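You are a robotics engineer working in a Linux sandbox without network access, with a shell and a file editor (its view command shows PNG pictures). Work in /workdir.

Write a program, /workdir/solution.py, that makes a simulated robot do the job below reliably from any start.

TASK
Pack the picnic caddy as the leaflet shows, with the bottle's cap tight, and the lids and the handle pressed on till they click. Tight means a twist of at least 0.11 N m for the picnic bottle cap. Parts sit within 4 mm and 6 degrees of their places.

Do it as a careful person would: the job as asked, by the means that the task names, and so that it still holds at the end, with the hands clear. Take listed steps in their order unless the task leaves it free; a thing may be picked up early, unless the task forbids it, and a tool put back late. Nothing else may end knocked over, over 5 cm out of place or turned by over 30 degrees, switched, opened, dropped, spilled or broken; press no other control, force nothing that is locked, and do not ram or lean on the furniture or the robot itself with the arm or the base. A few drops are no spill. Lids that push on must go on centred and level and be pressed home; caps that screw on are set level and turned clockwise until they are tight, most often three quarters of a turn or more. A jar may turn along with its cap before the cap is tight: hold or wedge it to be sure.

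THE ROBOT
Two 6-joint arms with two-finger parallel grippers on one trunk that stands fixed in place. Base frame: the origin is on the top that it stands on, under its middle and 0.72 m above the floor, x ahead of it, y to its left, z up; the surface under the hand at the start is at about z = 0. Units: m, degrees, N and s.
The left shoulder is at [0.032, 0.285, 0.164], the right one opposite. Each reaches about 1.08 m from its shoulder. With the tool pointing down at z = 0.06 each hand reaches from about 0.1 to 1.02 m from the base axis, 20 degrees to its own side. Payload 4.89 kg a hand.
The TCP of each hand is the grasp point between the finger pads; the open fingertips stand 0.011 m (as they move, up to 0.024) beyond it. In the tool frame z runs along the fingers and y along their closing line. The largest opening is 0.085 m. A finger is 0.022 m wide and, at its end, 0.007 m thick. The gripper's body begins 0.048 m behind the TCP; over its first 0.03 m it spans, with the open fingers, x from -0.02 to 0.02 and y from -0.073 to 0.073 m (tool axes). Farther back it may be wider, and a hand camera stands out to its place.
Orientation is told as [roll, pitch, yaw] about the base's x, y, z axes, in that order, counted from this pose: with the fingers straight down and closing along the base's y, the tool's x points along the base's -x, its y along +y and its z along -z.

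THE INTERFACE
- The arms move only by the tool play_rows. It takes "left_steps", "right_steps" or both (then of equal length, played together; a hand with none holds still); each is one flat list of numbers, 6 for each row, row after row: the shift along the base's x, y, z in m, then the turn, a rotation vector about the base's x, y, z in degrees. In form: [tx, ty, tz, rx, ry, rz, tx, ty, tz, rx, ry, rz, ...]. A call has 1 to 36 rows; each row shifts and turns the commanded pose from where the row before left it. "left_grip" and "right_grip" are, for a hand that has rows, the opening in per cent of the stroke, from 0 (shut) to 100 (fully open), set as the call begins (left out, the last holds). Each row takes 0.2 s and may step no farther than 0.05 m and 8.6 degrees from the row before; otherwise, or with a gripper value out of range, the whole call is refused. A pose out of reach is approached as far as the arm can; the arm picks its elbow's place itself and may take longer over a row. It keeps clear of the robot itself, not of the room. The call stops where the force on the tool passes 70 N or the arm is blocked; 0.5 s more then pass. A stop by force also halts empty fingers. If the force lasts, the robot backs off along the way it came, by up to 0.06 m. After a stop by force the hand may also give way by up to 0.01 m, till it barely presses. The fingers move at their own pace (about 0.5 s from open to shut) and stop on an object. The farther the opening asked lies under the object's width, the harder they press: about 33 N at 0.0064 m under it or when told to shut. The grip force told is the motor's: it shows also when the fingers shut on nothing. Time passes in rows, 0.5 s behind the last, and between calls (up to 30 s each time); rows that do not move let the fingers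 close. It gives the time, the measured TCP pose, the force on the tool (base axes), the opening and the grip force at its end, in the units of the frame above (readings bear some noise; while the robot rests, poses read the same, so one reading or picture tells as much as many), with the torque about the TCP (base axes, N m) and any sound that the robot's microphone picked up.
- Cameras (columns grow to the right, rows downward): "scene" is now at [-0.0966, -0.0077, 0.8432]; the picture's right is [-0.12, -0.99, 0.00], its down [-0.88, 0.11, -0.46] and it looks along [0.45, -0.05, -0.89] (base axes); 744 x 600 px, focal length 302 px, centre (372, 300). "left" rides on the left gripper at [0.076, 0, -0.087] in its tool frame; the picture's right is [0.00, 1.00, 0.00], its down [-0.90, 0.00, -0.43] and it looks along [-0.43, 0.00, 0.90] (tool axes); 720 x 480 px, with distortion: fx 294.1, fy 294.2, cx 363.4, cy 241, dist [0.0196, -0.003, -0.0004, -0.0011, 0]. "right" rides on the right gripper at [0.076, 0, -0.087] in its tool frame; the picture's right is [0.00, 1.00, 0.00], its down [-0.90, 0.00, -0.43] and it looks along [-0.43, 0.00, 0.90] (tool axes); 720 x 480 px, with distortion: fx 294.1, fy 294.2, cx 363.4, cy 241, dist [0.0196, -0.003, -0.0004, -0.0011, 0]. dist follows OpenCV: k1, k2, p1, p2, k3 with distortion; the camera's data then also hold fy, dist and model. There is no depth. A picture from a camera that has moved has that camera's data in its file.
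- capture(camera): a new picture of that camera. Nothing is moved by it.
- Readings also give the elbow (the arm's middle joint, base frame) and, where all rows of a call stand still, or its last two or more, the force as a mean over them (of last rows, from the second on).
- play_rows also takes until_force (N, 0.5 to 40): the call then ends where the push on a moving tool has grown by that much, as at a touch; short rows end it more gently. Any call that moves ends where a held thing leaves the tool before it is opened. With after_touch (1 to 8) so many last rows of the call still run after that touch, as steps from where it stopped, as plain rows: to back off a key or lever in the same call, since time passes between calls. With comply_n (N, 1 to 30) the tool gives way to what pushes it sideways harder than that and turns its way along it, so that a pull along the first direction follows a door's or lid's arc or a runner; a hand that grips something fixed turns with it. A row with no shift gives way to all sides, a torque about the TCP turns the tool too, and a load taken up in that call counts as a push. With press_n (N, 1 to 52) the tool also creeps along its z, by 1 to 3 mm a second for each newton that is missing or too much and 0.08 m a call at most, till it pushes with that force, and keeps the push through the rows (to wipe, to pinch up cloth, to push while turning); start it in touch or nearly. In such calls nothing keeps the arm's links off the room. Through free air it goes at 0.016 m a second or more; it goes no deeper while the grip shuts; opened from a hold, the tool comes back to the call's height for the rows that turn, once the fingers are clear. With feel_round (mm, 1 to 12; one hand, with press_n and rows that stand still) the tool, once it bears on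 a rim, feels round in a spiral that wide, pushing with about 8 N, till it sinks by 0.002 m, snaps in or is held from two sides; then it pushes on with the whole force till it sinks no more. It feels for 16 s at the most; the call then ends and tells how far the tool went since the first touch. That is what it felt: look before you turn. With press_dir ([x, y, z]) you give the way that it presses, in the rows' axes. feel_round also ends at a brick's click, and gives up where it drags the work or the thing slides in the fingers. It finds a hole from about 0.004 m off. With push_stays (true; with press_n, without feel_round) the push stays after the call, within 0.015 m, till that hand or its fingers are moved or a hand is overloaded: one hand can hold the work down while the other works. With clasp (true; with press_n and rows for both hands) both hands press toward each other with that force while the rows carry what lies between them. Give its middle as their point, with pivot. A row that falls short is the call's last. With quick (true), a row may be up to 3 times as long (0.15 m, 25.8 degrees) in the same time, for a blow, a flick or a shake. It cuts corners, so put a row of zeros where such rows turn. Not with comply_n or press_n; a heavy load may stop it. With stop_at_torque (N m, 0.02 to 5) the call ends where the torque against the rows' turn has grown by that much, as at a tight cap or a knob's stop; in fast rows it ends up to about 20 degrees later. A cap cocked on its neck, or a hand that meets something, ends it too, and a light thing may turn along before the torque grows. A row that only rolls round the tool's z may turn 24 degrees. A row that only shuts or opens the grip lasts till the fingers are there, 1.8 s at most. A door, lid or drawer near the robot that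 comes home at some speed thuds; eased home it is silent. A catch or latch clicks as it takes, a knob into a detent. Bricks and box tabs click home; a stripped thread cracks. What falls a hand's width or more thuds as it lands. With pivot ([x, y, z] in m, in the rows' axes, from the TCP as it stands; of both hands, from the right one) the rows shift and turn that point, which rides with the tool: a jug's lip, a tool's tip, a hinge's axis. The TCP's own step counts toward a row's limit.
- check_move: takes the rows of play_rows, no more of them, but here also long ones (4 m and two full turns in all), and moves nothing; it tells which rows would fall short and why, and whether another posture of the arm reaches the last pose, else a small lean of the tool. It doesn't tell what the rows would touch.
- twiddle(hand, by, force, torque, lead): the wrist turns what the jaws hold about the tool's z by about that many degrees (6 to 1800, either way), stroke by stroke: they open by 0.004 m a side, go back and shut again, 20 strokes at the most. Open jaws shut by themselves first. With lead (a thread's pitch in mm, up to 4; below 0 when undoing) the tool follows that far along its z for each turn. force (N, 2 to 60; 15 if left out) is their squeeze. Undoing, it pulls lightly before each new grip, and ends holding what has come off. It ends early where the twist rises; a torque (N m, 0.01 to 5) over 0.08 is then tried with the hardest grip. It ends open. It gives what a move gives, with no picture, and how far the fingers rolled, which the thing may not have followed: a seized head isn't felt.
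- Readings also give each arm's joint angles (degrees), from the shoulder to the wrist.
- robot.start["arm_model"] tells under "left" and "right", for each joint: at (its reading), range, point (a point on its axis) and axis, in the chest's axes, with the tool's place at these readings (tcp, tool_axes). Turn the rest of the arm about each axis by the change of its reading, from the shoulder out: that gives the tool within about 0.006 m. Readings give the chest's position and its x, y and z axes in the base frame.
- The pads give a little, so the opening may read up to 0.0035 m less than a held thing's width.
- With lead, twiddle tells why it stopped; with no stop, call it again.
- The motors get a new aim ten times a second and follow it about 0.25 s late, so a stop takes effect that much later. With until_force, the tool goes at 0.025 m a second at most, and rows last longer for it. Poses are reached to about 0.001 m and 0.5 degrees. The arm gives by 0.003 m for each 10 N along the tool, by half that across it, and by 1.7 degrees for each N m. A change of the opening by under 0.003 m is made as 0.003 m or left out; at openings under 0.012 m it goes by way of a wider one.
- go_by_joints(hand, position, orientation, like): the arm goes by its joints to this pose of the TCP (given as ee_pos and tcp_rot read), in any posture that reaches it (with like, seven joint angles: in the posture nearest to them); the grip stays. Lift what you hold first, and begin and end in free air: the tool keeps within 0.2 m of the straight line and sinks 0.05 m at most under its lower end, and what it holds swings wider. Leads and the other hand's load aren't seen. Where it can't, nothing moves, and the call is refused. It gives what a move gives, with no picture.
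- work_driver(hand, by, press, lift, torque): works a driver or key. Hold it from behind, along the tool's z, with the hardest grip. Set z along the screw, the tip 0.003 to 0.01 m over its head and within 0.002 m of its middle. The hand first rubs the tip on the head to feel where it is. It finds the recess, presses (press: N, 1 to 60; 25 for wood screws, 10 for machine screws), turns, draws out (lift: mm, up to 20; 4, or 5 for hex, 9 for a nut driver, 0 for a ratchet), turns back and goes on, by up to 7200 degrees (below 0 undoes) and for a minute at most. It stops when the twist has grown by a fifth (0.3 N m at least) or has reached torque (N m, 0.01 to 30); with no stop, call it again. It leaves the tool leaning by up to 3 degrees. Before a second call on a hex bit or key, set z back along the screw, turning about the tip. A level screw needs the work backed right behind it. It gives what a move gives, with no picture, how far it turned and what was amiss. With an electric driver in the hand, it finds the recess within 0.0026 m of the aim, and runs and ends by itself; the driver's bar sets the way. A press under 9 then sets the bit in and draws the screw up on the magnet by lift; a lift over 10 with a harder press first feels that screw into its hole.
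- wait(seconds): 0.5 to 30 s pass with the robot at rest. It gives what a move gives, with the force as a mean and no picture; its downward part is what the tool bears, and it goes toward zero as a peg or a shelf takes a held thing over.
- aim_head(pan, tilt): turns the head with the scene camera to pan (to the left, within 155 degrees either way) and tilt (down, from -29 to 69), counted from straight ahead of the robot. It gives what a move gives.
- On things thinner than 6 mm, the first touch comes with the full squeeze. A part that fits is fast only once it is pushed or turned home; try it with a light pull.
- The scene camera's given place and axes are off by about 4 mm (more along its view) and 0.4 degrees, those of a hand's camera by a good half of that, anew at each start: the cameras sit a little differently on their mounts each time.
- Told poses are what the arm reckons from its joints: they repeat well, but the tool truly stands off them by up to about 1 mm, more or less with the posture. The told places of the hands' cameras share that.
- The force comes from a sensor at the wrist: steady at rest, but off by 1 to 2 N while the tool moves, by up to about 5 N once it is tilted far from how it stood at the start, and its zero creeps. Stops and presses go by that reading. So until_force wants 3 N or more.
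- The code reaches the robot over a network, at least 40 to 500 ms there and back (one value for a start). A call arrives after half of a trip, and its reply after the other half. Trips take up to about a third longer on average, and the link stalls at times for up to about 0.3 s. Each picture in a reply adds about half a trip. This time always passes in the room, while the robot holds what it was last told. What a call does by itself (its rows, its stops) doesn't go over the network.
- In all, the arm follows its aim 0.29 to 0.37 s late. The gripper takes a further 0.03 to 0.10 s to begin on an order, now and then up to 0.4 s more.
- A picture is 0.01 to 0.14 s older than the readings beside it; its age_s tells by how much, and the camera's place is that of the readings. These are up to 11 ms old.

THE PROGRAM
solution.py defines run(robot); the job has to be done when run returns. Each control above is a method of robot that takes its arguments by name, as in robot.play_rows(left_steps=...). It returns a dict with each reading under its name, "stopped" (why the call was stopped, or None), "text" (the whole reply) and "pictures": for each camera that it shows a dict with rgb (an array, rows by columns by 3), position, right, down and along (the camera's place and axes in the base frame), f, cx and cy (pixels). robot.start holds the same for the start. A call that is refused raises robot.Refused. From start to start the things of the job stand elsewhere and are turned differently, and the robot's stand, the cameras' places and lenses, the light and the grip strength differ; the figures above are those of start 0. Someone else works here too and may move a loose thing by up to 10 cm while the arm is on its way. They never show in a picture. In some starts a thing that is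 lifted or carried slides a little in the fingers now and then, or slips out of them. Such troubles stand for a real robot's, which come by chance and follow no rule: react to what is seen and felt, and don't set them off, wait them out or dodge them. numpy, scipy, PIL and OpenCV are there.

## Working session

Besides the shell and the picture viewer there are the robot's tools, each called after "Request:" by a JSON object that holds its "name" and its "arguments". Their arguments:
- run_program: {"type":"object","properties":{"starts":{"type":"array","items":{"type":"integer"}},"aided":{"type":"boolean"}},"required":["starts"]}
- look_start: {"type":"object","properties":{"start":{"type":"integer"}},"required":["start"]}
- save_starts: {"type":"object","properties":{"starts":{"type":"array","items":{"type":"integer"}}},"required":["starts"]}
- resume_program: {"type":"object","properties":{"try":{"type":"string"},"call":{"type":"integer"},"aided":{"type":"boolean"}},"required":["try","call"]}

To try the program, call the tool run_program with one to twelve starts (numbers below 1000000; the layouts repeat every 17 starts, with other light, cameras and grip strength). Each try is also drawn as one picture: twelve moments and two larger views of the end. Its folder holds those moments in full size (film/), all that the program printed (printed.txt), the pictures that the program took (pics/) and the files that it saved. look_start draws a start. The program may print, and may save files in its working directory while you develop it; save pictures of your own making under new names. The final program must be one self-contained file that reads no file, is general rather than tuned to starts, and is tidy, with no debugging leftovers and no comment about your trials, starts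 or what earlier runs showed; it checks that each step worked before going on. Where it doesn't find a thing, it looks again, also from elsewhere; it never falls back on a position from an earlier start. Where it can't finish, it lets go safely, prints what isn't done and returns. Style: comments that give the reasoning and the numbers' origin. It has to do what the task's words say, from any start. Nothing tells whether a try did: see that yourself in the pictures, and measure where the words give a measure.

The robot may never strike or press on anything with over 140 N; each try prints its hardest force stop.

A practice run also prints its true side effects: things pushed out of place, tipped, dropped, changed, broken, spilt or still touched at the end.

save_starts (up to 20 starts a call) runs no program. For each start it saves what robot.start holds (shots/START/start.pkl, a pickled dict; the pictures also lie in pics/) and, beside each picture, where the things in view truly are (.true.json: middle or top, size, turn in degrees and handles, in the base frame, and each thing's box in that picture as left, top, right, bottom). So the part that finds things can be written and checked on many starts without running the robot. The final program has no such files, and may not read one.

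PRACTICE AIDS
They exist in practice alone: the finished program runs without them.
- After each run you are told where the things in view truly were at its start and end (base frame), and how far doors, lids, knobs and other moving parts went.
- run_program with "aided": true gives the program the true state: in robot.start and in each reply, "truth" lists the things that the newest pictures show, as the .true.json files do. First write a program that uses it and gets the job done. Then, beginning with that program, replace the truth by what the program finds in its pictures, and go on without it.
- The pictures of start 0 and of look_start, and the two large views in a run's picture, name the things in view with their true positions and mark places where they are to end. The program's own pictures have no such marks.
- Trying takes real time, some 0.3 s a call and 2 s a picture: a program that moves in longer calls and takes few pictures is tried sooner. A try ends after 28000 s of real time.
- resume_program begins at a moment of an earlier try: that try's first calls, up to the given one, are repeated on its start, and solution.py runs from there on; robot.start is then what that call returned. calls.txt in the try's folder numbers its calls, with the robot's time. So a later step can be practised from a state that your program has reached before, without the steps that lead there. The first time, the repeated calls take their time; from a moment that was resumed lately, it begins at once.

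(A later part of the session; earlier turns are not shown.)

```bash
cd /workdir && cat src/50_see.py src/60_find.py
```

```text
# ======================================================================================
# Pictures
# ======================================================================================
class Camera:
    """What is learnt about one hand's camera: its pose in the tool's frame and its colour cast.
    The place told with a picture is only a first guess: against the told tool it wanders by
    over a millimetre as the wrist rolls, which a camera that is screwed on cannot do."""

    def __init__(self, picture, tool):
        axes = np.stack([picture["right"], picture["down"], picture["along"]], 1)
        self.seat = np.linalg.inv(tool) @ frame(picture["position"], Rotation.from_matrix(axes).as_matrix())
        self.greys = []

    def balanced(self, rgb):
        """The picture scaled so that the grey table reads 1 in every channel."""
        sample = rgb[::6, ::6].reshape(-1, 3) + 1.0
        grey = sample[(sample.min(1) > 45) & (sample.max(1) < 1.35 * sample.min(1))]
        level = np.median(grey if len(grey) > 200 else sample, axis=0)
        if len(grey) > 200 or not self.greys:
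            self.greys.append(level / level.mean())
        return (rgb / (np.median(self.greys, axis=0) * level.mean())).astype(np.float32)


# Colours as ranges of log(red / green) and log(green / blue), wide enough for shade and gloss.
COLOURS = {"green": ((-0.7, -0.04), (0.16, 2.5)), "orange": ((0.34, 2.5), (0.1, 2.5)),
           "yellow": ((0.05, 0.42), (0.45, 2.5)), "cream": ((0.0, 0.24), (0.045, 0.3)),
           "olive": ((-0.5, 0.02), (0.14, 2.5)),
           "steel": ((-0.09, 0.07), (-0.1, 0.06)), "paper": ((-0.03, 0.14), (-0.04, 0.14))}
COLOUR_OF = {"caddy": "orange", "handle": "orange", "spoon": "yellow", "cap": "cream", "beaker": "cream",
             "leaflet": "paper", "fork": "olive", **dict.fromkeys(TUBS, "steel"),
             **dict.fromkeys(("bottle", "gift box") + LIDS, "green")}


class View:
    """A hand camera's picture, with all that is needed to lay a model over it."""

    def __init__(self, camera, picture, tool, opening, capsules):
        self.camera, self.lens, self.tool = camera, picture, tool
        self.rgb = camera.balanced(picture["rgb"])
        self.size = np.array(self.rgb.shape[1::-1])
        self.cache = {}
        self.free_depth = self.paint_robot(opening, capsules)

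    @property
    def pose(self):
        return self.tool @ self.camera.seat

    def project(self, points, pose=None):
        """Pixels and depths of points in the base frame (OpenCV's lens model)."""
        pose = self.pose if pose is None else pose
        x, y, depth = np.moveaxis((points - pose[:3, 3]) @ pose[:3, :3], -1, 0)
        x, y = x / np.maximum(depth, 0.01), y / np.maximum(depth, 0.01)
        k1, k2, p1, p2, _ = self.lens["dist"]
        r2 = np.minimum(x * x + y * y, 3.0)  # far outside the picture the polynomial would fold back
        scale = 1 + r2 * (k1 + k2 * r2)
        column = self.lens["f"] * (x * scale + 2 * p1 * x * y + p2 * (r2 + 2 * x * x)) + self.lens["cx"]
        row = self.lens["fy"] * (y * scale + 2 * p2 * x * y + p1 * (r2 + 2 * y * y)) + self.lens["cy"]
        return np.stack([column, row], -1), depth

    def paint_robot(self, opening, capsules):
        """For each pixel, how far the camera sees before the robot itself is in the way."""
        free = np.full(self.rgb.shape[:2], 9.0, np.float32)
        balls = [(*self.project(middle), radius) for ends, radius in capsules
                 for middle in np.linspace(*ends, int(np.linalg.norm(ends[1] - ends[0]) / 0.03) + 2)]
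        for pixel, depth, radius in sorted(balls, key=lambda ball: -ball[1]):
            if depth > 0.1 and abs(pixel).max() < 1500:
                cv2.circle(free, pixel.astype(int), int(1.1 * self.lens["f"] * radius / depth), depth, -1)
        pads, rest = gripper_boxes(opening)
        for box in pads + rest[:2] + [((-0.02, 0.02), (-0.075, 0.075), (-0.06, -0.048))]:
            corners = apply(self.tool, list(itertools.product(*box)))
            hull = cv2.convexHull(self.project(corners)[0].astype(np.int32))
            cv2.fillConvexPoly(free, hull, 0)
            cv2.polylines(free, [hull], True, 0, 7)  # a few pixels for what the boxes are off by
        free[:4], free[-4:], free[:, :4], free[:, -4:] = 0, 0, 0, 0
        return free

    def without(self, things):
        """This view with the known things blanked out, so that they cannot pass for others."""
        view = copy.copy(self)
        view.free_depth = self.free_depth.copy()
        for thing in things:
            for solid in thing.shape if thing.kind in COLOUR_OF else ():
                pixels, depths = self.project(apply(thing.pose, solid.skin()))
                if (depths > 0.03).any():
                    hull = cv2.convexHull(pixels[depths > 0.03].astype(np.int32))
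                    cv2.fillConvexPoly(view.free_depth, hull, 0)
                    cv2.polylines(view.free_depth, [hull], True, 0, 5)
        return view

    def at(self, image, pixels):
        column, row = np.moveaxis(np.clip(pixels + 0.5, 0, self.size - 1).astype(int), -1, 0)
        return image[row, column]

    def shows(self, pixels, depths):
        return (depths > 0.03) & (depths < self.at(self.free_depth, pixels))

    def coloured(self, kind, pixels, spread=0):
        """Whether the picture has this kind of thing's colour within spread of the pixels, from 0 to 1."""
        colour = COLOUR_OF[kind]
        if colour not in self.cache:
            log = np.log(cv2.GaussianBlur(self.rgb, (0, 0), 1.0) + 0.04)  # the offset calms dark grain
            mask = cv2.inRange(-np.diff(log, axis=2), *np.array(COLOURS[colour]).T)
            self.cache[colour] = cv2.GaussianBlur(mask, (0, 0), 1.0)
        return self.at(cv2.dilate(self.cache[colour], np.ones((2 * spread + 1,) * 2)), pixels) / 255

    def edges(self, pixels, blur):
        """The edges' direction within about blur of the pixels, as the cosine and sine of twice the
        normal's angle. Their length saturates, so that a faint rim counts like a bold one."""
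        if blur not in self.cache:
            smooth = cv2.GaussianBlur(self.rgb, (0, 0), 0.7)
            across, down = (cv2.Sobel(smooth, -1, *order, scale=1 / 8) for order in ((1, 0), (0, 1)))
            xx, yy, xy = (cv2.GaussianBlur((a * b).mean(2), (0, 0), blur)
                          for a, b in ((across, across), (down, down), (across, down)))
            grain = 3 * np.median(xx + yy) + 1e-4
            self.cache[blur] = (127 * np.dstack([xx - yy, 2 * xy]) / (xx + yy + grain)[..., None]).astype(np.int8)
        return self.at(self.cache[blur], pixels) / 127


def place_camera_by_fingers(views):
    """A first measure, good to about 1 mm, of where the camera of these views sits on its hand:
    the open fingers are all that stays dark in every one of them."""
    view = views[0]
    brightest = cv2.GaussianBlur(np.max([each.rgb.mean(2) for each in views], axis=0), (0, 0), 1.0)
    dark = np.argwhere(brightest < 0.6)[:, ::-1]  # the fingers read 0.3 and the table 1
    corners = apply(view.tool, [[0.011, -0.041, 0.0055], [0.011, 0.041, 0.0055]])  # the pads' rounded ones
    expected, found = view.project(corners)[0], []
    for pixel, inward in zip(expected, (1, -1)):
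        near = dark[np.linalg.norm(dark - pixel, axis=1) < 30]
        if len(near) == 0:
            return
        reach = near @ [inward, -1]
        found.append(near[reach >= reach.max() - 2].mean(0))
    slopes = [(view.project(corners, view.pose @ frame(MM * axis))[0] - expected).ravel() for axis in np.eye(3)]
    shift = np.linalg.lstsq(np.transpose(slopes), (found - expected).ravel(), rcond=None)[0]
    if np.linalg.norm(shift) < 12:  # mm; more than that is no fault of the mount
        view.camera.seat = view.camera.seat @ frame(MM * shift)


# ======================================================================================
# Laying a thing's outline over the pictures
# ======================================================================================
def ring_edge(middle, radius, cap, count, hollow=False):
    """Rows (point, tangent, the normals of the two faces that meet) along a round edge."""
    angles = 2 * np.pi * (np.arange(count) + 0.5) / count
    out = np.stack([np.cos(angles), np.sin(angles), 0 * angles], 1)
    return np.stack([middle + radius * out, np.cross(UP, out), cap + 0 * out, -out if hollow else out], 1)


def straight_edge(start, end, first, second):
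    """The same along a straight edge; its corners are left out."""
    length = np.linalg.norm(end - start)
    count = int(np.clip(length / 0.005, min(length / 0.0015, 3), 14))
    points = start + (end - start) * (np.arange(count)[:, None] + 0.7) / (count + 0.4)
    return np.stack([points, *(unit(v) + 0 * points for v in (end - start, first, second))], 1)


def square_edges(solid, middle=(0, 0, 0), hollow=False):
    """The edges of a square solid: up its corners and round its two ends. Of a hole, its mouth."""
    signs = np.array([[1, 1], [-1, 1], [-1, -1], [1, -1]])
    corners = middle + solid.offset + np.array([np.c_[signs * (x, y), np.full(4, z)]
                                                for x, y, z in zip(solid.half_x, solid.half_y, solid.z)])
    following = np.roll(corners, -1, axis=1)
    faces = np.cross(following[:-1] - corners[:-1], corners[1:] - corners[:-1]) * (-1 if hollow else 1)
    edges = [straight_edge(corners[-1, i], following[-1, i], UP, faces[-1, i]) for i in range(4)]
    if not hollow:
        edges += [straight_edge(corners[0, i], following[0, i], -UP, faces[0, i]) for i in range(4)]
        edges += [straight_edge(corners[level, i], corners[level + 1, i], faces[level, i - 1], faces[level, i])
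                  for level in range(len(faces)) for i in range(4)]
    return edges


# Inner radii of the open rims: without them a fit takes a rim's inner edge for its outer one.
RIM_INSIDE = {"beaker": 0.0243, "bottle": 0.0132, "small tub": 0.0199, "medium tub": 0.0229, "large tub": 0.0259}


@functools.cache
def sharp_edges(kind):
    edges = []
    for solid in SHAPES[kind]:
        if solid.is_round:
            edges += [ring_edge(solid.z[0] * UP, solid.half_x[0], -UP, 20)]
            if solid is SHAPES[kind][-1]:
                edges += [ring_edge(solid.z[-1] * UP, solid.half_x[-1], UP, 48)]
        elif isinstance(solid, Solid):
            edges += square_edges(solid)
    if kind in RIM_INSIDE:
        edges += [ring_edge(SHAPES[kind][-1].z[-1] * UP, RIM_INSIDE[kind], UP, 32, hollow=True)]
    if kind == "caddy":
        for x, y, radius in WELLS.values():
            edges += [ring_edge([x * MM, y * MM, CADDY_TOP], radius * MM, UP, 32, hollow=True)]
        for x, y, half_x, half_y in SLOTS.values():
            edges += square_edges(block(half_x, half_y, -1, 0), [x * MM, y * MM, CADDY_TOP], hollow=True)
    return np.concatenate(edges)


def outline(kind, eyes, step=1):
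    """A thing's edges as seen from eyes (N x 3, in its own frame): points, tangents, directions
    into the thing (N x S x 3 each) and whether each faces the eye."""
    point, tangent, first, second = sharp_edges(kind)[::step].transpose(1, 0, 2)
    sight = eyes[:, None] - point
    faces = np.array([(sight * first).sum(-1), (sight * second).sum(-1)]) > 0
    # The edges of a flat part lie too close together to be told apart, but for its contour.
    facing = faces[0] ^ faces[1] if kind in FLAT else faces[0] | faces[1]
    pieces = [(point + 0 * sight, tangent + 0 * sight, -first - second + 0 * sight, facing)]
    for solid in SHAPES[kind]:  # round sides have their edges where the line of sight grazes them
        if isinstance(solid, Loop):
            line, tangent = (np.tile(values[::step], (2, 1)) for values in (solid.line, solid.tangents))
            across = np.cross(tangent, unit(eyes[:, None] - line)) * np.repeat([1, -1], len(line) // 2)[:, None]
            out = unit(across)
            pieces.append((line + solid.radius * out, tangent + 0 * out, -out, np.linalg.norm(across, axis=-1) > 0.3))
        elif solid.is_round:
            count = max(int(np.ptp(solid.z) / 0.007 / step), 1)
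            z = np.tile(solid.z[0] + np.ptp(solid.z) * (np.arange(count) + 0.5) / count, 2)
            radius = np.interp(z, solid.z, solid.half_x)
            slope = (np.interp(z + 1e-5, solid.z, solid.half_x) - radius) / 1e-5
            cosine = (radius + slope * (eyes[:, 2:] - z)) / np.maximum(np.hypot(eyes[:, :1], eyes[:, 1:2]), 1e-6)
            angle = np.arctan2(eyes[:, 1:2], eyes[:, :1]) + np.repeat([1, -1], count) * np.arccos(cosine.clip(-1, 1))
            out = np.stack([np.cos(angle), np.sin(angle), 0 * angle], -1)
            pieces.append((radius[:, None] * out + z[:, None] * UP, slope[:, None] * out + UP, -out, abs(cosine) < 0.9))
    return [np.concatenate(part, axis=1) for part in zip(*pieces)]


def drawn(view, kind, poses, step=1):
    """The outline of a thing at each of the poses in a view: its points in the thing's frame,
    their pixels, the outward normals in the picture and whether each can show."""
    eyes = ((view.pose[:3, 3] - poses[:, :3, 3])[:, None] @ poses[:, :3, :3])[:, 0]
    points, tangents, inward, facing = outline(kind, eyes, step)
    pixels, depths = view.project(carried(poses, points))
    along = unit(view.project(carried(poses, points + 1e-4 * tangents))[0] - pixels)
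    # Seen from the eye, the thing lies on this side of its edge.
    side = np.sign((np.cross(points - eyes[:, None], tangents) * inward).sum(-1))
    normals = side[..., None] * np.stack([along[..., 1], -along[..., 0]], -1)
    return points, pixels, normals, facing & view.shows(pixels, depths)


def rough_scores(kind, poses, views, blur, step):
    """For many poses, the share of the outline that has an edge nearby and the colour within."""
    hits, counts = np.zeros(len(poses)), np.zeros(len(poses))
    for view in views:
        pixels, depths = view.project(carried(poses, [[0, 0, SHAPES[kind][-1].z[-1] / 2]])[:, 0])
        framed = np.flatnonzero((depths > 0.05) & (depths < 0.75) & (abs(pixels / view.size - 0.5) < 0.6).all(1))
        for batch in np.array_split(framed, len(framed) // 500 + 1):
            _, pixels, normals, seen = drawn(view, kind, poses[batch], step)
            x, y = np.moveaxis(normals, -1, 0)
            edge = view.edges(pixels, blur)
            match = (edge[..., 0] * (x * x - y * y) + edge[..., 1] * 2 * x * y).clip(-0.3, 1)
            hits[batch] += (seen * match * view.coloured(kind, pixels - blur * normals, blur)).sum(1)
            counts[batch] += seen.sum(1)
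    return hits / (counts + 40 / step)  # the added count keeps a glimpse from scoring high


def hidden(points, eye, things):
    """Whether the line of sight to each point passes through one of the things."""
    reach = np.r_[0.003, 0.006, np.arange(0.01, 0.1, 0.005), np.arange(0.1, 0.4, 0.01)]
    sight = eye - points
    rays = points[:, None] + np.minimum(reach, np.linalg.norm(sight, axis=1)[:, None])[..., None] * unit(sight)[:, None]
    return np.any([(thing.distance(rays, 0.0) < -0.0006).any(1) for thing in things], axis=0)


def find_edges(view, kind, pixels, normals, reach):
    """Looks along each normal, up to reach pixels, for an edge with the thing's colour within.
    Gives how far out it lies and how sure it is (0 to 1)."""
    offsets = np.arange(-reach - 1, reach + 1.1, 0.5)
    line = pixels[:, None] + offsets[:, None] * normals[:, None]
    beside = normals[:, None, ::-1] * [1, -1]
    profile = np.mean([cv2.remap(view.rgb, (line + side * beside).astype(np.float32), None, cv2.INTER_CUBIC)
                       for side in (-1, 0, 1)], axis=0)
    slope = np.sqrt(((profile[:, 2:] - profile[:, :-2]) ** 2).mean(2))
    before, here, after = slope[:, :-2], slope[:, 1:-1], slope[:, 2:]
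    offsets = offsets[2:-2]
    colour, beyond = (view.coloured(kind, line[:, 2:-2] + side * normals[:, None]) for side in (-1.5, 1.5))
    if kind in FLAT:  # its other side is within reach too; there the colour lies beyond the edge
        colour = colour * (colour >= beyond)
    # A step of 5 % of the table's brightness in one pixel stands well clear of the grain.
    sure = (here >= before) & (here > after)
    sure = sure * here ** 2 / (here ** 2 + 0.035 ** 2) * np.minimum(0.15 + 1.5 * colour, 1)
    best = (sure * here ** 0.3 * np.exp(-0.5 * (offsets / reach) ** 2)).argmax(1)
    before, here, after, sure = (values[np.arange(len(best)), best] for values in (before, here, after, sure))
    return offsets[best] + 0.25 * ((after - before) / np.maximum(2 * here - before - after, 1e-9)).clip(-1, 1), sure


def nudge(change):
    """A small change of pose from shifts in mm and turns in degrees."""
    return frame(change[:3] * MM, Rotation.from_rotvec(change[3:], degrees=True).as_matrix())


SEAT_DOUBT = np.array([2.5, 2.5, 2.5, 0.3, 0.3, 0.3])  # mm and degrees, as the task tells


def fit(thing, views, things, doubt, reaches=(4, 2, 1.5), basis=None, calibrate=False):
    """The pose, near the thing's own, at which its outline lies best on the edges in the views.
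    Doubt tells how far it may be off (mm, degrees) along and about the axes of the basis, its own
    by default. With calibrate, the seat of the views' camera is fitted too. Also gives the share
    of the visible outline that then lies on an edge, and the number of visible points."""
    basis = thing.pose if basis is None else basis
    within = np.linalg.inv(basis) @ thing.pose
    doubt = np.r_[doubt, SEAT_DOUBT * calibrate]
    free = np.flatnonzero(doubt)
    change = np.zeros(12)
    others = [other for other in things if other is not thing]

    def pose_of(change):
        return basis @ nudge(change[:6]) @ within

    def misses(change):
        pose, seat = pose_of(change), nudge(change[6:])
        return np.concatenate([((view.project(apply(pose, points), view.pose @ seat)[0] - found) * normals).sum(1)
                               for view, points, normals, found, _ in matches])

    for reach in reaches:
        pose, matches = pose_of(change), []
        for view in views:
            points, _, normals, seen = (part[0] for part in drawn(view, thing.kind, pose[None]))
            if seen.sum() >= 4:
                seen[seen] = ~hidden(apply(pose, points[seen]), view.pose[:3, 3], others + [Thing(thing.kind, pose)])
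            if seen.sum() >= 4:
                pixels = view.project(apply(pose, points[seen]), view.pose @ nudge(change[6:]))[0]
                offsets, sure = find_edges(view, thing.kind, pixels, normals[seen], reach)
                matches.append((view, points[seen], normals[seen], pixels + offsets[:, None] * normals[seen], sure))
        if not matches:
            return thing.pose, 0.0, 0
        sure = np.concatenate([match[-1] for match in matches])
        miss = misses(change)
        slopes = np.stack([(misses(change + 0.01 * np.eye(12)[i]) - miss) / 0.01 for i in free], 1)
        step = np.zeros(len(free))
        for scale in np.geomspace(reach, reach / 4, 5):  # stray edges lose their weight by and by
            weights = sure / (1 + ((miss + slopes @ step) / scale) ** 2) ** 2
            prior = doubt[free] ** -2.0
            step = -np.linalg.solve(slopes.T * weights @ slopes + np.diag(prior),
                                    slopes.T * weights @ miss + prior * change[free])
        change[free] += step
    share = (sure * np.exp(-0.5 * (misses(change) / 0.8) ** 2)).mean()
    if calibrate:
        views[0].camera.seat = views[0].camera.seat @ nudge(change[6:])
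    return pose_of(change), share, len(sure)


# ======================================================================================
# Finding things on the table
# ======================================================================================
TABLE = np.array([[-0.1, -0.9], [0.85, 0.9]])  # corners of what the arms can reach and see
RACK_FLOOR = 0.005  # flat parts stand so high in their racks


# A thing stands as it was laid out, has fallen over on the table, or lies on or against other things.
STANDING, FALLEN, ASKEW = range(3)


def resting_poses(kind, manner):
    """The poses in which a thing may rest in this manner, with its middle over the origin."""
    thing = Thing(kind, np.eye(4))

    def on_table(tilt, roll):
        axes = rot_y(tilt) @ rot_z(roll)
        return frame(-(thing.skin @ axes[2]).min() * UP - thing.height / 2 * axes[:, 2] * [1, 1, 0], axes)

    faces = [90, -90] if kind == "spoon" else [-90]  # the others look the same with their back up
    if manner == STANDING:
        return [frame(RACK_FLOOR * UP * (kind in FLAT))]
    if manner == FALLEN:  # at the slope that brings its weight lowest; a beaker may also stand on its rim
        lying = [min((on_table(tilt, face) for tilt in np.arange(80, 100, 0.5)),
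                     key=lambda pose: apply(pose, 0.42 * thing.height * UP)[2]) for face in faces]
        return [on_table(180, 0)] * (kind == "beaker") + lying
    tilts = np.arange(0, 91 if kind in ENDS_ALIKE else 181, 15)
    return [shifted(on_table(tilt, face), rise * UP) for tilt in tilts for face in faces
            for rise in np.arange(0, 0.08, 0.009)]  # up to the top of a packed tub


def placed(rests, spots):
    """The poses at the spots (x, y, yaw, index of the resting pose)."""
    poses = np.tile(np.eye(4), (len(spots), 1, 1))
    poses[:, :3, :3] = Rotation.from_euler("z", spots[:, 2:3], degrees=True).as_matrix()
    poses[:, :2, 3] = spots[:, :2]
    return poses @ np.array(rests)[spots[:, 3].astype(int)]


def in_rack(part):
    return part.kind in FLAT and lean_of(part.pose) < 5 and part.pose[2, 3] < 2 * RACK_FLOOR


def rack_of(part):
    return Thing("rack", frame(part.pose[:3, 3] * [1, 1, 0], rot_z(yaw_of(part.pose))))


def settle(thing, views, things, reaches, askew=False):
    """Fits a thing that can only slide about, or has some play in its rack, or may lie anyhow."""
    if askew:
        pose, share, count = fit(thing, views, things, [6, 6, 6, 8, 8, 8], reaches, frame(thing.middle))
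        if is_level(pose):  # then it stands on something flat, and is quite level
            pose[:3, :3] = Rotation.align_vectors(np.sign(pose[2, 2]) * UP, pose[:3, 2])[0].as_matrix() @ pose[:3, :3]
        return pose, share, count
    if in_rack(thing):
        # A single view is that of the hand about to take it, edge on: it tells nothing sideways.
        sideways = 6.0 if len(views) > 1 else 0.0
        return fit(thing, views, things + [rack_of(thing)], [sideways, 4, 0, 1.5, sideways / 8, 3], reaches)
    turn = 0.0 if thing.is_round and is_level(thing.pose) else 6.0
    return fit(thing, views, things, [6, 6, 0, 0, 0, turn], reaches, frame(thing.middle))


def likely_middles(kind, middles, views, things):
    """Which of the points are free and have this kind's colour in most of the views that show them."""
    votes, seen = np.zeros(len(middles)), np.zeros(len(middles))
    for view in views:
        pixels, depths = view.project(middles)
        shows = view.shows(pixels, depths) & (depths < 0.75)
        votes += shows * view.coloured(kind, pixels, 4)
        seen += shows
    return np.all([thing.distance(middles) > 0.003 for thing in things if thing.kind != "rack"]
                  + [seen > 0, votes > 0.55 * seen], axis=0)


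def candidates(kind, manner, views, things, region):
    """Where in the region a thing of this kind may rest, as (score, thing), from a coarse grid
    of spots, a finer one round the best of these and a fit at the best of those."""
    rests = resting_poses(kind, manner)
    models = [Thing(kind, rest) for rest in rests]
    step = np.clip(models[0].bound / 9, 0.007, 0.02)
    grid = np.stack(np.meshgrid(*(np.arange(low, high, step) for low, high in region.T)), -1).reshape(-1, 2)
    turning = manner != STANDING or not models[0].is_round
    extent = np.linalg.norm(apply(rests[-1], models[0].skin)[:, :2], axis=1).max()
    turn = min(np.degrees(step / extent), 20) if turning else 360.0
    # Of a part that looks the same from behind, the side toward the robot is taken as its front.
    yaws = np.arange(-180, 180 if manner != STANDING or kind == "caddy" else 0, turn)
    spots = []
    for index, model in enumerate(models):
        middles = np.c_[grid, np.full(len(grid), model.middle[2])]
        likely = likely_middles(kind, middles, views, things)
        if manner == ASKEW:  # something has to hold it up
            likely &= np.any([thing.distance(middles) < model.bound for thing in things], axis=0)
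        spots += [np.c_[grid[likely], np.tile([yaw, index], (likely.sum(), 1))] for yaw in yaws]
    spots = np.vstack(spots)
    if len(spots) == 0:
        return []
    blur = 3 if step < 0.012 else 6
    scores = np.concatenate([rough_scores(kind, placed(rests, batch), views, blur, 4)
                             for batch in np.array_split(spots, len(spots) // 50000 + 1)])
    around = np.array(list(itertools.product((-1, 0, 1), (-1, 0, 1), (-1, 0, 1) if turning else (0,), (0,))))
    spots = (spots[np.argsort(-scores)[:120], None] + around * [step, step, turn, 0] / 3).reshape(-1, 4)
    poses = placed(rests, spots)
    scores = rough_scores(kind, poses, views, blur // 2 + 1, 2)
    found = []
    while len(found) < 5 and scores.max() > 0.15:
        best = scores.argmax()
        thing = Thing(kind, poses[best])
        thing.pose, share, count = settle(thing, views, things, (blur + 2, 3, 2, 1.5), manner == ASKEW)
        found.append((share * count / (count + 0.5 * len(sharp_edges(kind))), thing))
        apart = abs(poses - poses[best])
        scores[(apart[:, :3, 3].max(1) < 0.015) & (apart[:, :3, :3].max((1, 2)) < 0.5)] = 0
    return found


def overlap(first, second):
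    points = np.vstack([apply(first.pose, first.skin), first.middle])
    return second.distance(points).min() < -0.003 or first.distance(second.middle[None]).min() < 0


# Things that can be taken for one another compete; the boldest come first and explain away
# edges that would mislead the search for the faint steel tubs.
RIVALS = [("caddy",), ("gift box",), ("leaflet",), ("bottle",), ("handle",), ("spoon",), ("fork",),
          ("beaker", "cap"), LIDS, TUBS]
LEAST_SCORE = 0.3  # true things score 0.35 to 0.7 and chance edges up to 0.25


def search(wanted, views, things, manners, region=TABLE):
    """Looks for things of the wanted kinds (a list, with repeats) and gives those it finds. The
    less usual manners of resting are only tried while there is no convincing find."""
    wanted, found = list(wanted), []
    for kinds in RIVALS:
        offers = []
        for manner, kind in itertools.product(manners, kinds):
            convincing = sum(score > 1.5 * LEAST_SCORE and thing.kind == kind for score, thing in offers)
            if wanted.count(kind) > convincing and (manner == STANDING or kind in PARTS):
                # The known things are blanked out, but for the caddy where something may lie on it.
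                known = [thing for thing in things + found if manner != ASKEW or thing.kind != "caddy"]
                offers += candidates(kind, manner, [view.without(known) for view in views], things + found, region)
        if DEBUG: DEBUG(offers)
        for score, thing in sorted(offers, key=lambda offer: -offer[0]):
            solid = [other for other in things + found if other.kind not in ("rack", "caddy")]
            if score > LEAST_SCORE and thing.kind in wanted and not any(overlap(thing, other) for other in solid):
                wanted.remove(thing.kind)
                found.append(thing)
    return found
DEBUG=None
```

```bash
cd /workdir && cat src/70_arms.py src/80_table.py
```

```text
# ======================================================================================
# Driving the robot
# ======================================================================================
class Setback(Exception):
    """Something went otherwise than planned; the step is begun afresh from what is then seen."""


def steps_between(poses):
    """The rows that lead from each pose to the next."""
    turns = Rotation.from_matrix(poses[1:, :3, :3] @ poses[:-1, :3, :3].transpose(0, 2, 1))
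    return np.c_[np.diff(poses[:, :3, 3], axis=0), turns.as_rotvec(degrees=True)]


class Arms:
    """The robot's controls in terms of poses and paths, with its latest readings."""

    def __init__(self, robot):
        self.robot, self.readings = robot, robot.start
        self.cameras = {hand: Camera(robot.start["pictures"][hand], self.tool(hand)) for hand in HANDS}
        self.sunk = {}  # after a push: how much deeper than the tool its commanded pose lies
        self.clicks = 0  # how many have been heard

    def call(self, control, **arguments):
        try:
            self.readings = getattr(self.robot, control)(**arguments)
        except self.robot.Refused as refusal:
            raise Setback(f"the robot refused a move: {refusal}") from refusal
        self.clicks += any(sound in str(self.readings.get("heard")) for sound in ("snap", "click"))
        return self.readings

    def joints(self, hand):
        return np.delete(self.readings[hand + "_joint angles"], 2)  # the third reading is a dummy

    def tool(self, hand):
        turn = Rotation.from_euler("xyz", self.readings[hand + "_tcp_rot"], degrees=True)
        return frame(self.readings[hand + "_ee_pos"], turn.as_matrix() @ TOOL_DOWN)

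    def opening(self, hand):
        return self.readings[hand + "_grip_width"]

    def capsules(self, hand):
        """The rest of the robot, as it now stands in this hand's way."""
        return POST + arm_capsules(OTHER[hand], self.joints(OTHER[hand]))

    def rows(self, hand, rows, opening=None, **options):
        """Plays rows of steps and tells why they were stopped, if they were."""
        if opening is not None:
            options[hand + "_grip"] = float(np.clip(100 * opening / STROKE, 0, 100))
        reply = self.call("play_rows", **{hand + "_steps": np.ravel(rows).tolist()}, **options)
        return reply["stopped"] or next((words for words in ("out of reach", "leant on something")
                                         if words in reply["text"]), None)

    def through(self, hand, poses, opening=None, **options):
        """Takes the tool through the poses, one a row, and lets it come to rest."""
        for batch in np.array_split(poses, np.arange(35, len(poses), 35)):
            start = shifted(self.tool(hand), -self.sunk.pop(hand, 0) * UP)
            stopped = self.rows(hand, steps_between(np.array([start, *batch, batch[-1]])), opening, **options)
            if stopped:
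                return stopped
        log('     off',(self.tool(hand)-poses[-1])[:3,3]*1000,Rotation.from_matrix(self.tool(hand)[:3,:3]@poses[-1][:3,:3].T).as_rotvec(degrees=True))
        return None

    def straight(self, hand, goal, step=0.012, opening=None, **options):
        """Takes the tool to the goal in a straight line, in steps of at most that length."""
        start = self.tool(hand)
        shift, turn = goal[:3, 3] - start[:3, 3], Rotation.from_matrix(goal[:3, :3] @ start[:3, :3].T)
        count = int(max(np.linalg.norm(shift) / step, np.degrees(turn.magnitude()) / 3)) + 1
        poses = [frame(start[:3, 3] + share * shift, (turn ** share).as_matrix() @ start[:3, :3])
                 for share in np.arange(1, count + 1) / count]
        return self.through(hand, poses, opening, **options)

    def allows(self, hand, *paths):
        """Whether the robot, which keeps its own distance from itself, would follow these paths
        of joint angles one after the other."""
        picked = [path[np.linspace(-1, len(path) - 1, 36 // len(paths) + 1).astype(int)[1:]] for path in paths]
        poses = np.array([self.tool(hand), *arm_chain(hand, np.vstack(picked))[0]])
        try:
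            return "fall short" not in self.robot.check_move(**{hand + "_steps": steps_between(poses).ravel().tolist()})["text"]
        except self.robot.Refused:
            return False

    def follow(self, sweep, path):
        """Plays a path of joint angles: at 0.2 m/s in the open, and down to a third of that where
        room is tight, because the arm lags behind its rows and so cuts corners."""
        if abs(path[-1] - path[0]).max() < 0.5:
            return
        poses = arm_chain(sweep.hand, path)[0]
        shifts, turns = np.linalg.norm(steps_between(poses).reshape(-1, 2, 3), axis=2).T
        rows = np.max([shifts / 0.04, turns / 7, abs(np.diff(path, axis=0)).max(1) / 9], axis=0)
        tight = 1 - sweep.slack(path).min(1).clip(0) / sweep.AMPLE
        clock = np.r_[0, np.cumsum(rows * (1 + tight[1:] + tight[:-1]))]
        middles = np.arange(np.ceil(clock[-1]) + 2) + 0.5
        ticks = np.cumsum(np.minimum(np.minimum(middles, middles[::-1]) / 2, 1))  # eased over two rows at each end
        ticks *= clock[-1] / ticks[-1]
        joints = np.stack([np.interp(ticks, clock, angles) for angles in path.T], 1)
        stopped = self.through(sweep.hand, arm_chain(sweep.hand, joints)[0])
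        if stopped:
            raise Setback(f"the {sweep.hand} arm was stopped on its way: {stopped}")

    def set_opening(self, hand, opening):
        self.rows(hand, np.zeros((2, 6)), opening)

    def press(self, hand, force, rows, **options):
        """Plays rows while pushing straight down. Arm and pads give by 0.4 mm a newton."""
        stopped = self.rows(hand, rows, press_n=force, press_dir=[0, 0, -1], **options)
        self.sunk[hand] = 0 if stopped else 0.0004 * force  # a stop sets the command to where the tool is
        return stopped

    def look(self, hand):
        picture = self.robot.capture(camera=hand)["pictures"][hand]
        own = arm_capsules(hand, self.joints(hand))[:4]
        return View(self.cameras[hand], picture, self.tool(hand), self.opening(hand), self.capsules(hand) + own)


# ======================================================================================
# Keeping track of what is on the table
# ======================================================================================
TALL = ["caddy", "gift box", "leaflet", "bottle", "handle", "spoon", "fork"]
NEEDED = ["caddy"] + PARTS
LEAST_SHARE = 0.25  # of an outline, so much lies on edges where the thing truly is, and far less elsewhere
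LOOKOUT = 0.37  # a hand so high clears the leaflet, the tallest thing, by 0.09 m


class Table:
    """Where the things are, as far as the cameras have shown, and how to get about among them."""

    def __init__(self, arms):
        self.arms = arms
        self.surveyed = False
        self.loose = []  # whatever stands by itself
        self.packed = {}  # part: its pose in the caddy's frame
        self.fast = set()  # the packed parts that are screwed tight or clicked home
        self.fixtures = []  # racks and the wall
        self.lost = []  # things that are not where they were, each with the seat it was bound for
        self.unsure = set()  # kinds that have fallen, and may now be upside down
        self.hold = None  # the part in a hand, if any
        self.tried = []  # the plans tried for the step at hand; after a setback others are preferred

    @property
    def things(self):
        return self.loose + (list(self.packed) if self.caddy else []) + self.fixtures

    @property
    def caddy(self):
        return next((thing for thing in self.loose if thing.kind == "caddy"), None)

    def packed_of(self, kind):
        return next((part for part in self.packed if part.kind == kind), None)

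    def move_caddy(self, pose):
        self.caddy.pose = pose
        for part, seat in self.packed.items():
            part.pose = pose @ seat

    def put(self, part, pose):
        """Notes that the part is in the caddy, at this pose."""
        self.loose = [thing for thing in self.loose if thing is not part]
        part.pose, self.packed[part] = pose, np.linalg.inv(self.caddy.pose) @ pose
        self.unsure.discard(part.kind)

    def missing(self, kinds):
        """Those of the kinds, with their repeats, that are not accounted for."""
        known = collections.Counter(thing.kind for thing in [*self.loose, *self.packed])
        return list((collections.Counter(kinds) - known).elements())

    def sweep(self, hand):
        """The judge of this hand's postures, with the part that it may hold."""
        load = self.hold.part if self.hold and self.hold.hand == hand else None
        skin = None if load is None else apply(self.hold.within, load.skin)
        things = [thing for thing in self.things if thing is not load]
        things += [Thing("shroud", thing.pose) for thing, _ in self.lost if thing.kind == "caddy"]
        return Sweep(hand, things, self.arms.capsules(hand), self.arms.opening(hand), skin)

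    def go(self, hand, joints, *onward):
        """Moves the arm to these joint angles if there is a free way, and tells whether it did.
        The robot must also be willing to go on from there to any onward ones."""
        sweep = self.sweep(hand)
        if not np.isfinite(sweep.strain([joints])[0]):
            return False
        path = sweep.route(self.arms.joints(hand), joints, DETOURS)
        if path is None or not self.arms.allows(hand, np.vstack([path, *onward])):
            return False
        try:
            self.arms.follow(sweep, path)
        finally:
            if self.hold:
                self.hold.track()
        return True

    def park(self, hand):
        """Folds the arm up out of the way, turned outward if there is room for its shoulder."""
        turn, roll = self.arms.joints(hand)[[0, 5]]
        return any(self.go(hand, posture(to, PARK_REACH, PARK_HEIGHT, roll))
                   for to in (min(turn, -20), min(turn, 0), turn))

    def look_round(self, hand, turn, reach, rolls):
        """Views from the lookout height, with the wrist rolled to each of these angles."""
        if abs(self.arms.joints(hand)[5] - rolls[-1]) < abs(self.arms.joints(hand)[5] - rolls[0]):
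            rolls = rolls[::-1]
        return [self.arms.look(hand) for roll in rolls if self.go(hand, posture(turn, reach, LOOKOUT, roll))]

    def look_over(self, hand, spot, heights):
        """Views of a spot from above, from as many sides as there are heights."""
        base = (ARM_BASE * MIRROR[hand])[:2]
        away = spot[:2] - base
        spot = base + unit(away) * np.clip(np.linalg.norm(away), 0.3, 0.72)
        rolls = np.linspace(-120, 120, len(heights)) * (1 if self.arms.joints(hand)[5] < 0 else -1)
        views = []
        for height, roll in zip(heights, rolls):
            for z in (height, LOOKOUT, LOOKOUT + 0.07):  # higher where something is in the way
                joints, reachable = solve_joints(hand, frame([*spot, z], TOOL_DOWN))
                if reachable[0] and self.go(hand, np.r_[joints[0, :5], roll]):
                    views.append(self.arms.look(hand))
                    break
        return views

    def take_in(self, kinds, views, manners=(STANDING, FALLEN), region=TABLE):
        """Adds what the views show of the missing things of these kinds. The gift box is always
        looked for, since its green would pass for other things."""
        wanted = self.missing({"gift box": 1, **collections.Counter(kinds)})
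        for thing in search(wanted, views, self.things, manners, region):
            self.loose.append(thing)
            if thing.kind == "caddy":
                self.move_caddy(thing.pose)
            elif in_rack(thing):
                self.fixtures.append(rack_of(thing))
            elif thing.kind in ENDS_ALIKE and not is_level(thing.pose):
                self.unsure.add(thing.kind)

    def lose(self, thing, reason, seat=None):
        """Gives up a thing's place; the search for it will begin where it was last. One that
        was on its way to a seat has fallen."""
        self.lost.append((thing, seat))
        self.packed.pop(thing, None)
        self.loose = [other for other in self.loose if other is not thing]
        if seat and thing.kind in ENDS_ALIKE:
            self.unsure.add(thing.kind)
        return Setback(f"the {thing.kind} {reason}")

    def see_loose(self, view, part):
        """Corrects a loose part's pose from a close view."""
        pose, share, _ = settle(part, [view], self.things, (10, 6, 3, 2, 1.5))
        if share < LEAST_SHARE:
            raise self.lose(part, "is not where it was")
        part.pose = pose

    def see_packed(self, views, part):
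        """Corrects a packed part's pose from close views, and tells whether they show it."""
        doubt = [1.5, 1.5, 0.3, 0.2, 0.2, 0] if part.is_round else [0.3, 0.3, 0.3, 1.5, 0.3, 1]
        pose, share, count = fit(part, views, self.things, doubt, (5, 3, 2, 1.5))
        # Steel mirrors the caddy: little of its outline shows, and the middle of its well is the better guess.
        if share > LEAST_SHARE and count > 40 and part.kind not in TUBS:
            self.put(part, pose)
        return share > LEAST_SHARE / 2 and count > 20

    def see_caddy(self, view):
        pose, share, _ = fit(self.caddy, [view], self.things, [3, 3, 0.5, 0, 0, 1.5], (8, 5, 3, 2, 1.5))
        if share < 0.4:
            raise self.lose(self.caddy, "is not where it was")
        self.move_caddy(pose)

    def fell_home(self, kind, seat, views):
        """Notes a part that has fallen straight into its seat. Sunk in, it mostly escapes the search."""
        found = [thing for thing in self.loose if thing.kind == kind and seat.holds(thing)]
        if found or kind in self.missing(PARTS):
            part = found[0] if found else Thing(kind, seat.pose)
            if found or self.see_packed(views, part):
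                self.put(part, seat.pose)

    def find(self, kinds):
        """Looks for what is lost, first round where it was last, and then for whatever else of
        these kinds is missing."""
        views = []
        while self.lost:
            thing, seat = self.lost[-1]
            region = thing.middle[:2] + np.array([[-0.2], [0.2]])
            manners = (STANDING, FALLEN, ASKEW) if thing.kind in PARTS else (STANDING,)
            for hand in sorted(HANDS, key=lambda hand: np.linalg.norm(self.arms.tool(hand)[:3, 3] - thing.middle)):
                if thing.kind in self.missing(NEEDED):
                    views += self.look_over(hand, thing.middle, (0.25, 0.3, 0.25))
                    self.take_in(NEEDED, views, manners, region)
                    if seat and seat.final and self.caddy:
                        self.fell_home(thing.kind, seat, views)
            self.lost.pop()
        self.look_further(kinds, views)
        if self.missing(kinds):
            raise Setback("cannot find the " + ", the ".join(self.missing(kinds)))

    def first_survey(self):
        """Finds the tall things, learns how each camera sits, then finds all the rest."""
        for hand in HANDS:
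            tool = self.arms.tool(hand)
            self.arms.straight(hand, shifted(tool, max(LOOKOUT - tool[2, 3], 0) * UP), 0.03, STROKE)
        # A swinging shoulder would knock the bottle or the cutlery over, so the arms keep their
        # first joint still until it is known where those stand.
        views = []
        for hand in HANDS:
            own = self.look_round(hand, self.arms.joints(hand)[0], 0.36, (-150, -50, 50, 150))
            if own:
                place_camera_by_fingers(own)
            views += own
        self.take_in(TALL, views)
        views += self.look_further(["caddy", "leaflet", "bottle", "spoon", "fork"], views)
        if self.caddy is None:
            raise Setback("the caddy is nowhere to be seen")
        for hand in sorted(HANDS, key=lambda hand: -self.arms.joints(hand)[0]):
            close = self.look_over(hand, self.caddy.middle, (0.14, 0.28, 0.2))
            own = [view for view in views if view.camera is self.arms.cameras[hand]] + close
            self.caddy.pose = fit(self.caddy, own, self.things, [3, 3, 0, 0, 0, 1], (8, 5, 3, 2, 1.5, 1.5),
                                  calibrate=True)[0]
            views += close + self.look_round(hand, 0, 0.36, (-130, 0, 130))
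        self.loose, self.fixtures = [], []
        self.take_in(TALL + PARTS[1:4] + PARTS[6:12], views)
        self.look_further(["gift box", "leaflet"] + NEEDED, views)
        # The wall and the next bench are no nearer than the table's things and the robot's base allow.
        points = np.vstack([apply(thing.pose, thing.skin) for thing in self.things] + [ARM_BASE - 0.15])
        self.fixtures += [Thing("wall", frame([points[:, 0].max() + 0.02, 0, 0])),
                          Thing("next bench", frame([0.3, points[:, 1].min() - 0.4, 0]))]
        self.surveyed = True

    def look_further(self, kinds, views=()):
        """Looks from one place after another, those first that swing a shoulder least, until
        nothing of these kinds is missing. Gives the new views."""
        stations = [(hand, turn, reach) for hand in HANDS
                    for turn, reach in ((0, 0.36), (35, 0.4), (-35, 0.4), (10, 0.62), (-75, 0.36))]
        new = []
        while stations and self.missing(kinds):
            hand, turn, reach = min(stations, key=lambda at: abs(at[1] - self.arms.joints(at[0])[0]) + abs(at[1]) / 2)
            stations.remove((hand, turn, reach))
            more = self.look_round(hand, turn, reach, (-150, -50, 50, 150))
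            if more:
                new += more
                self.take_in(kinds, [*views, *new])
        return new
```

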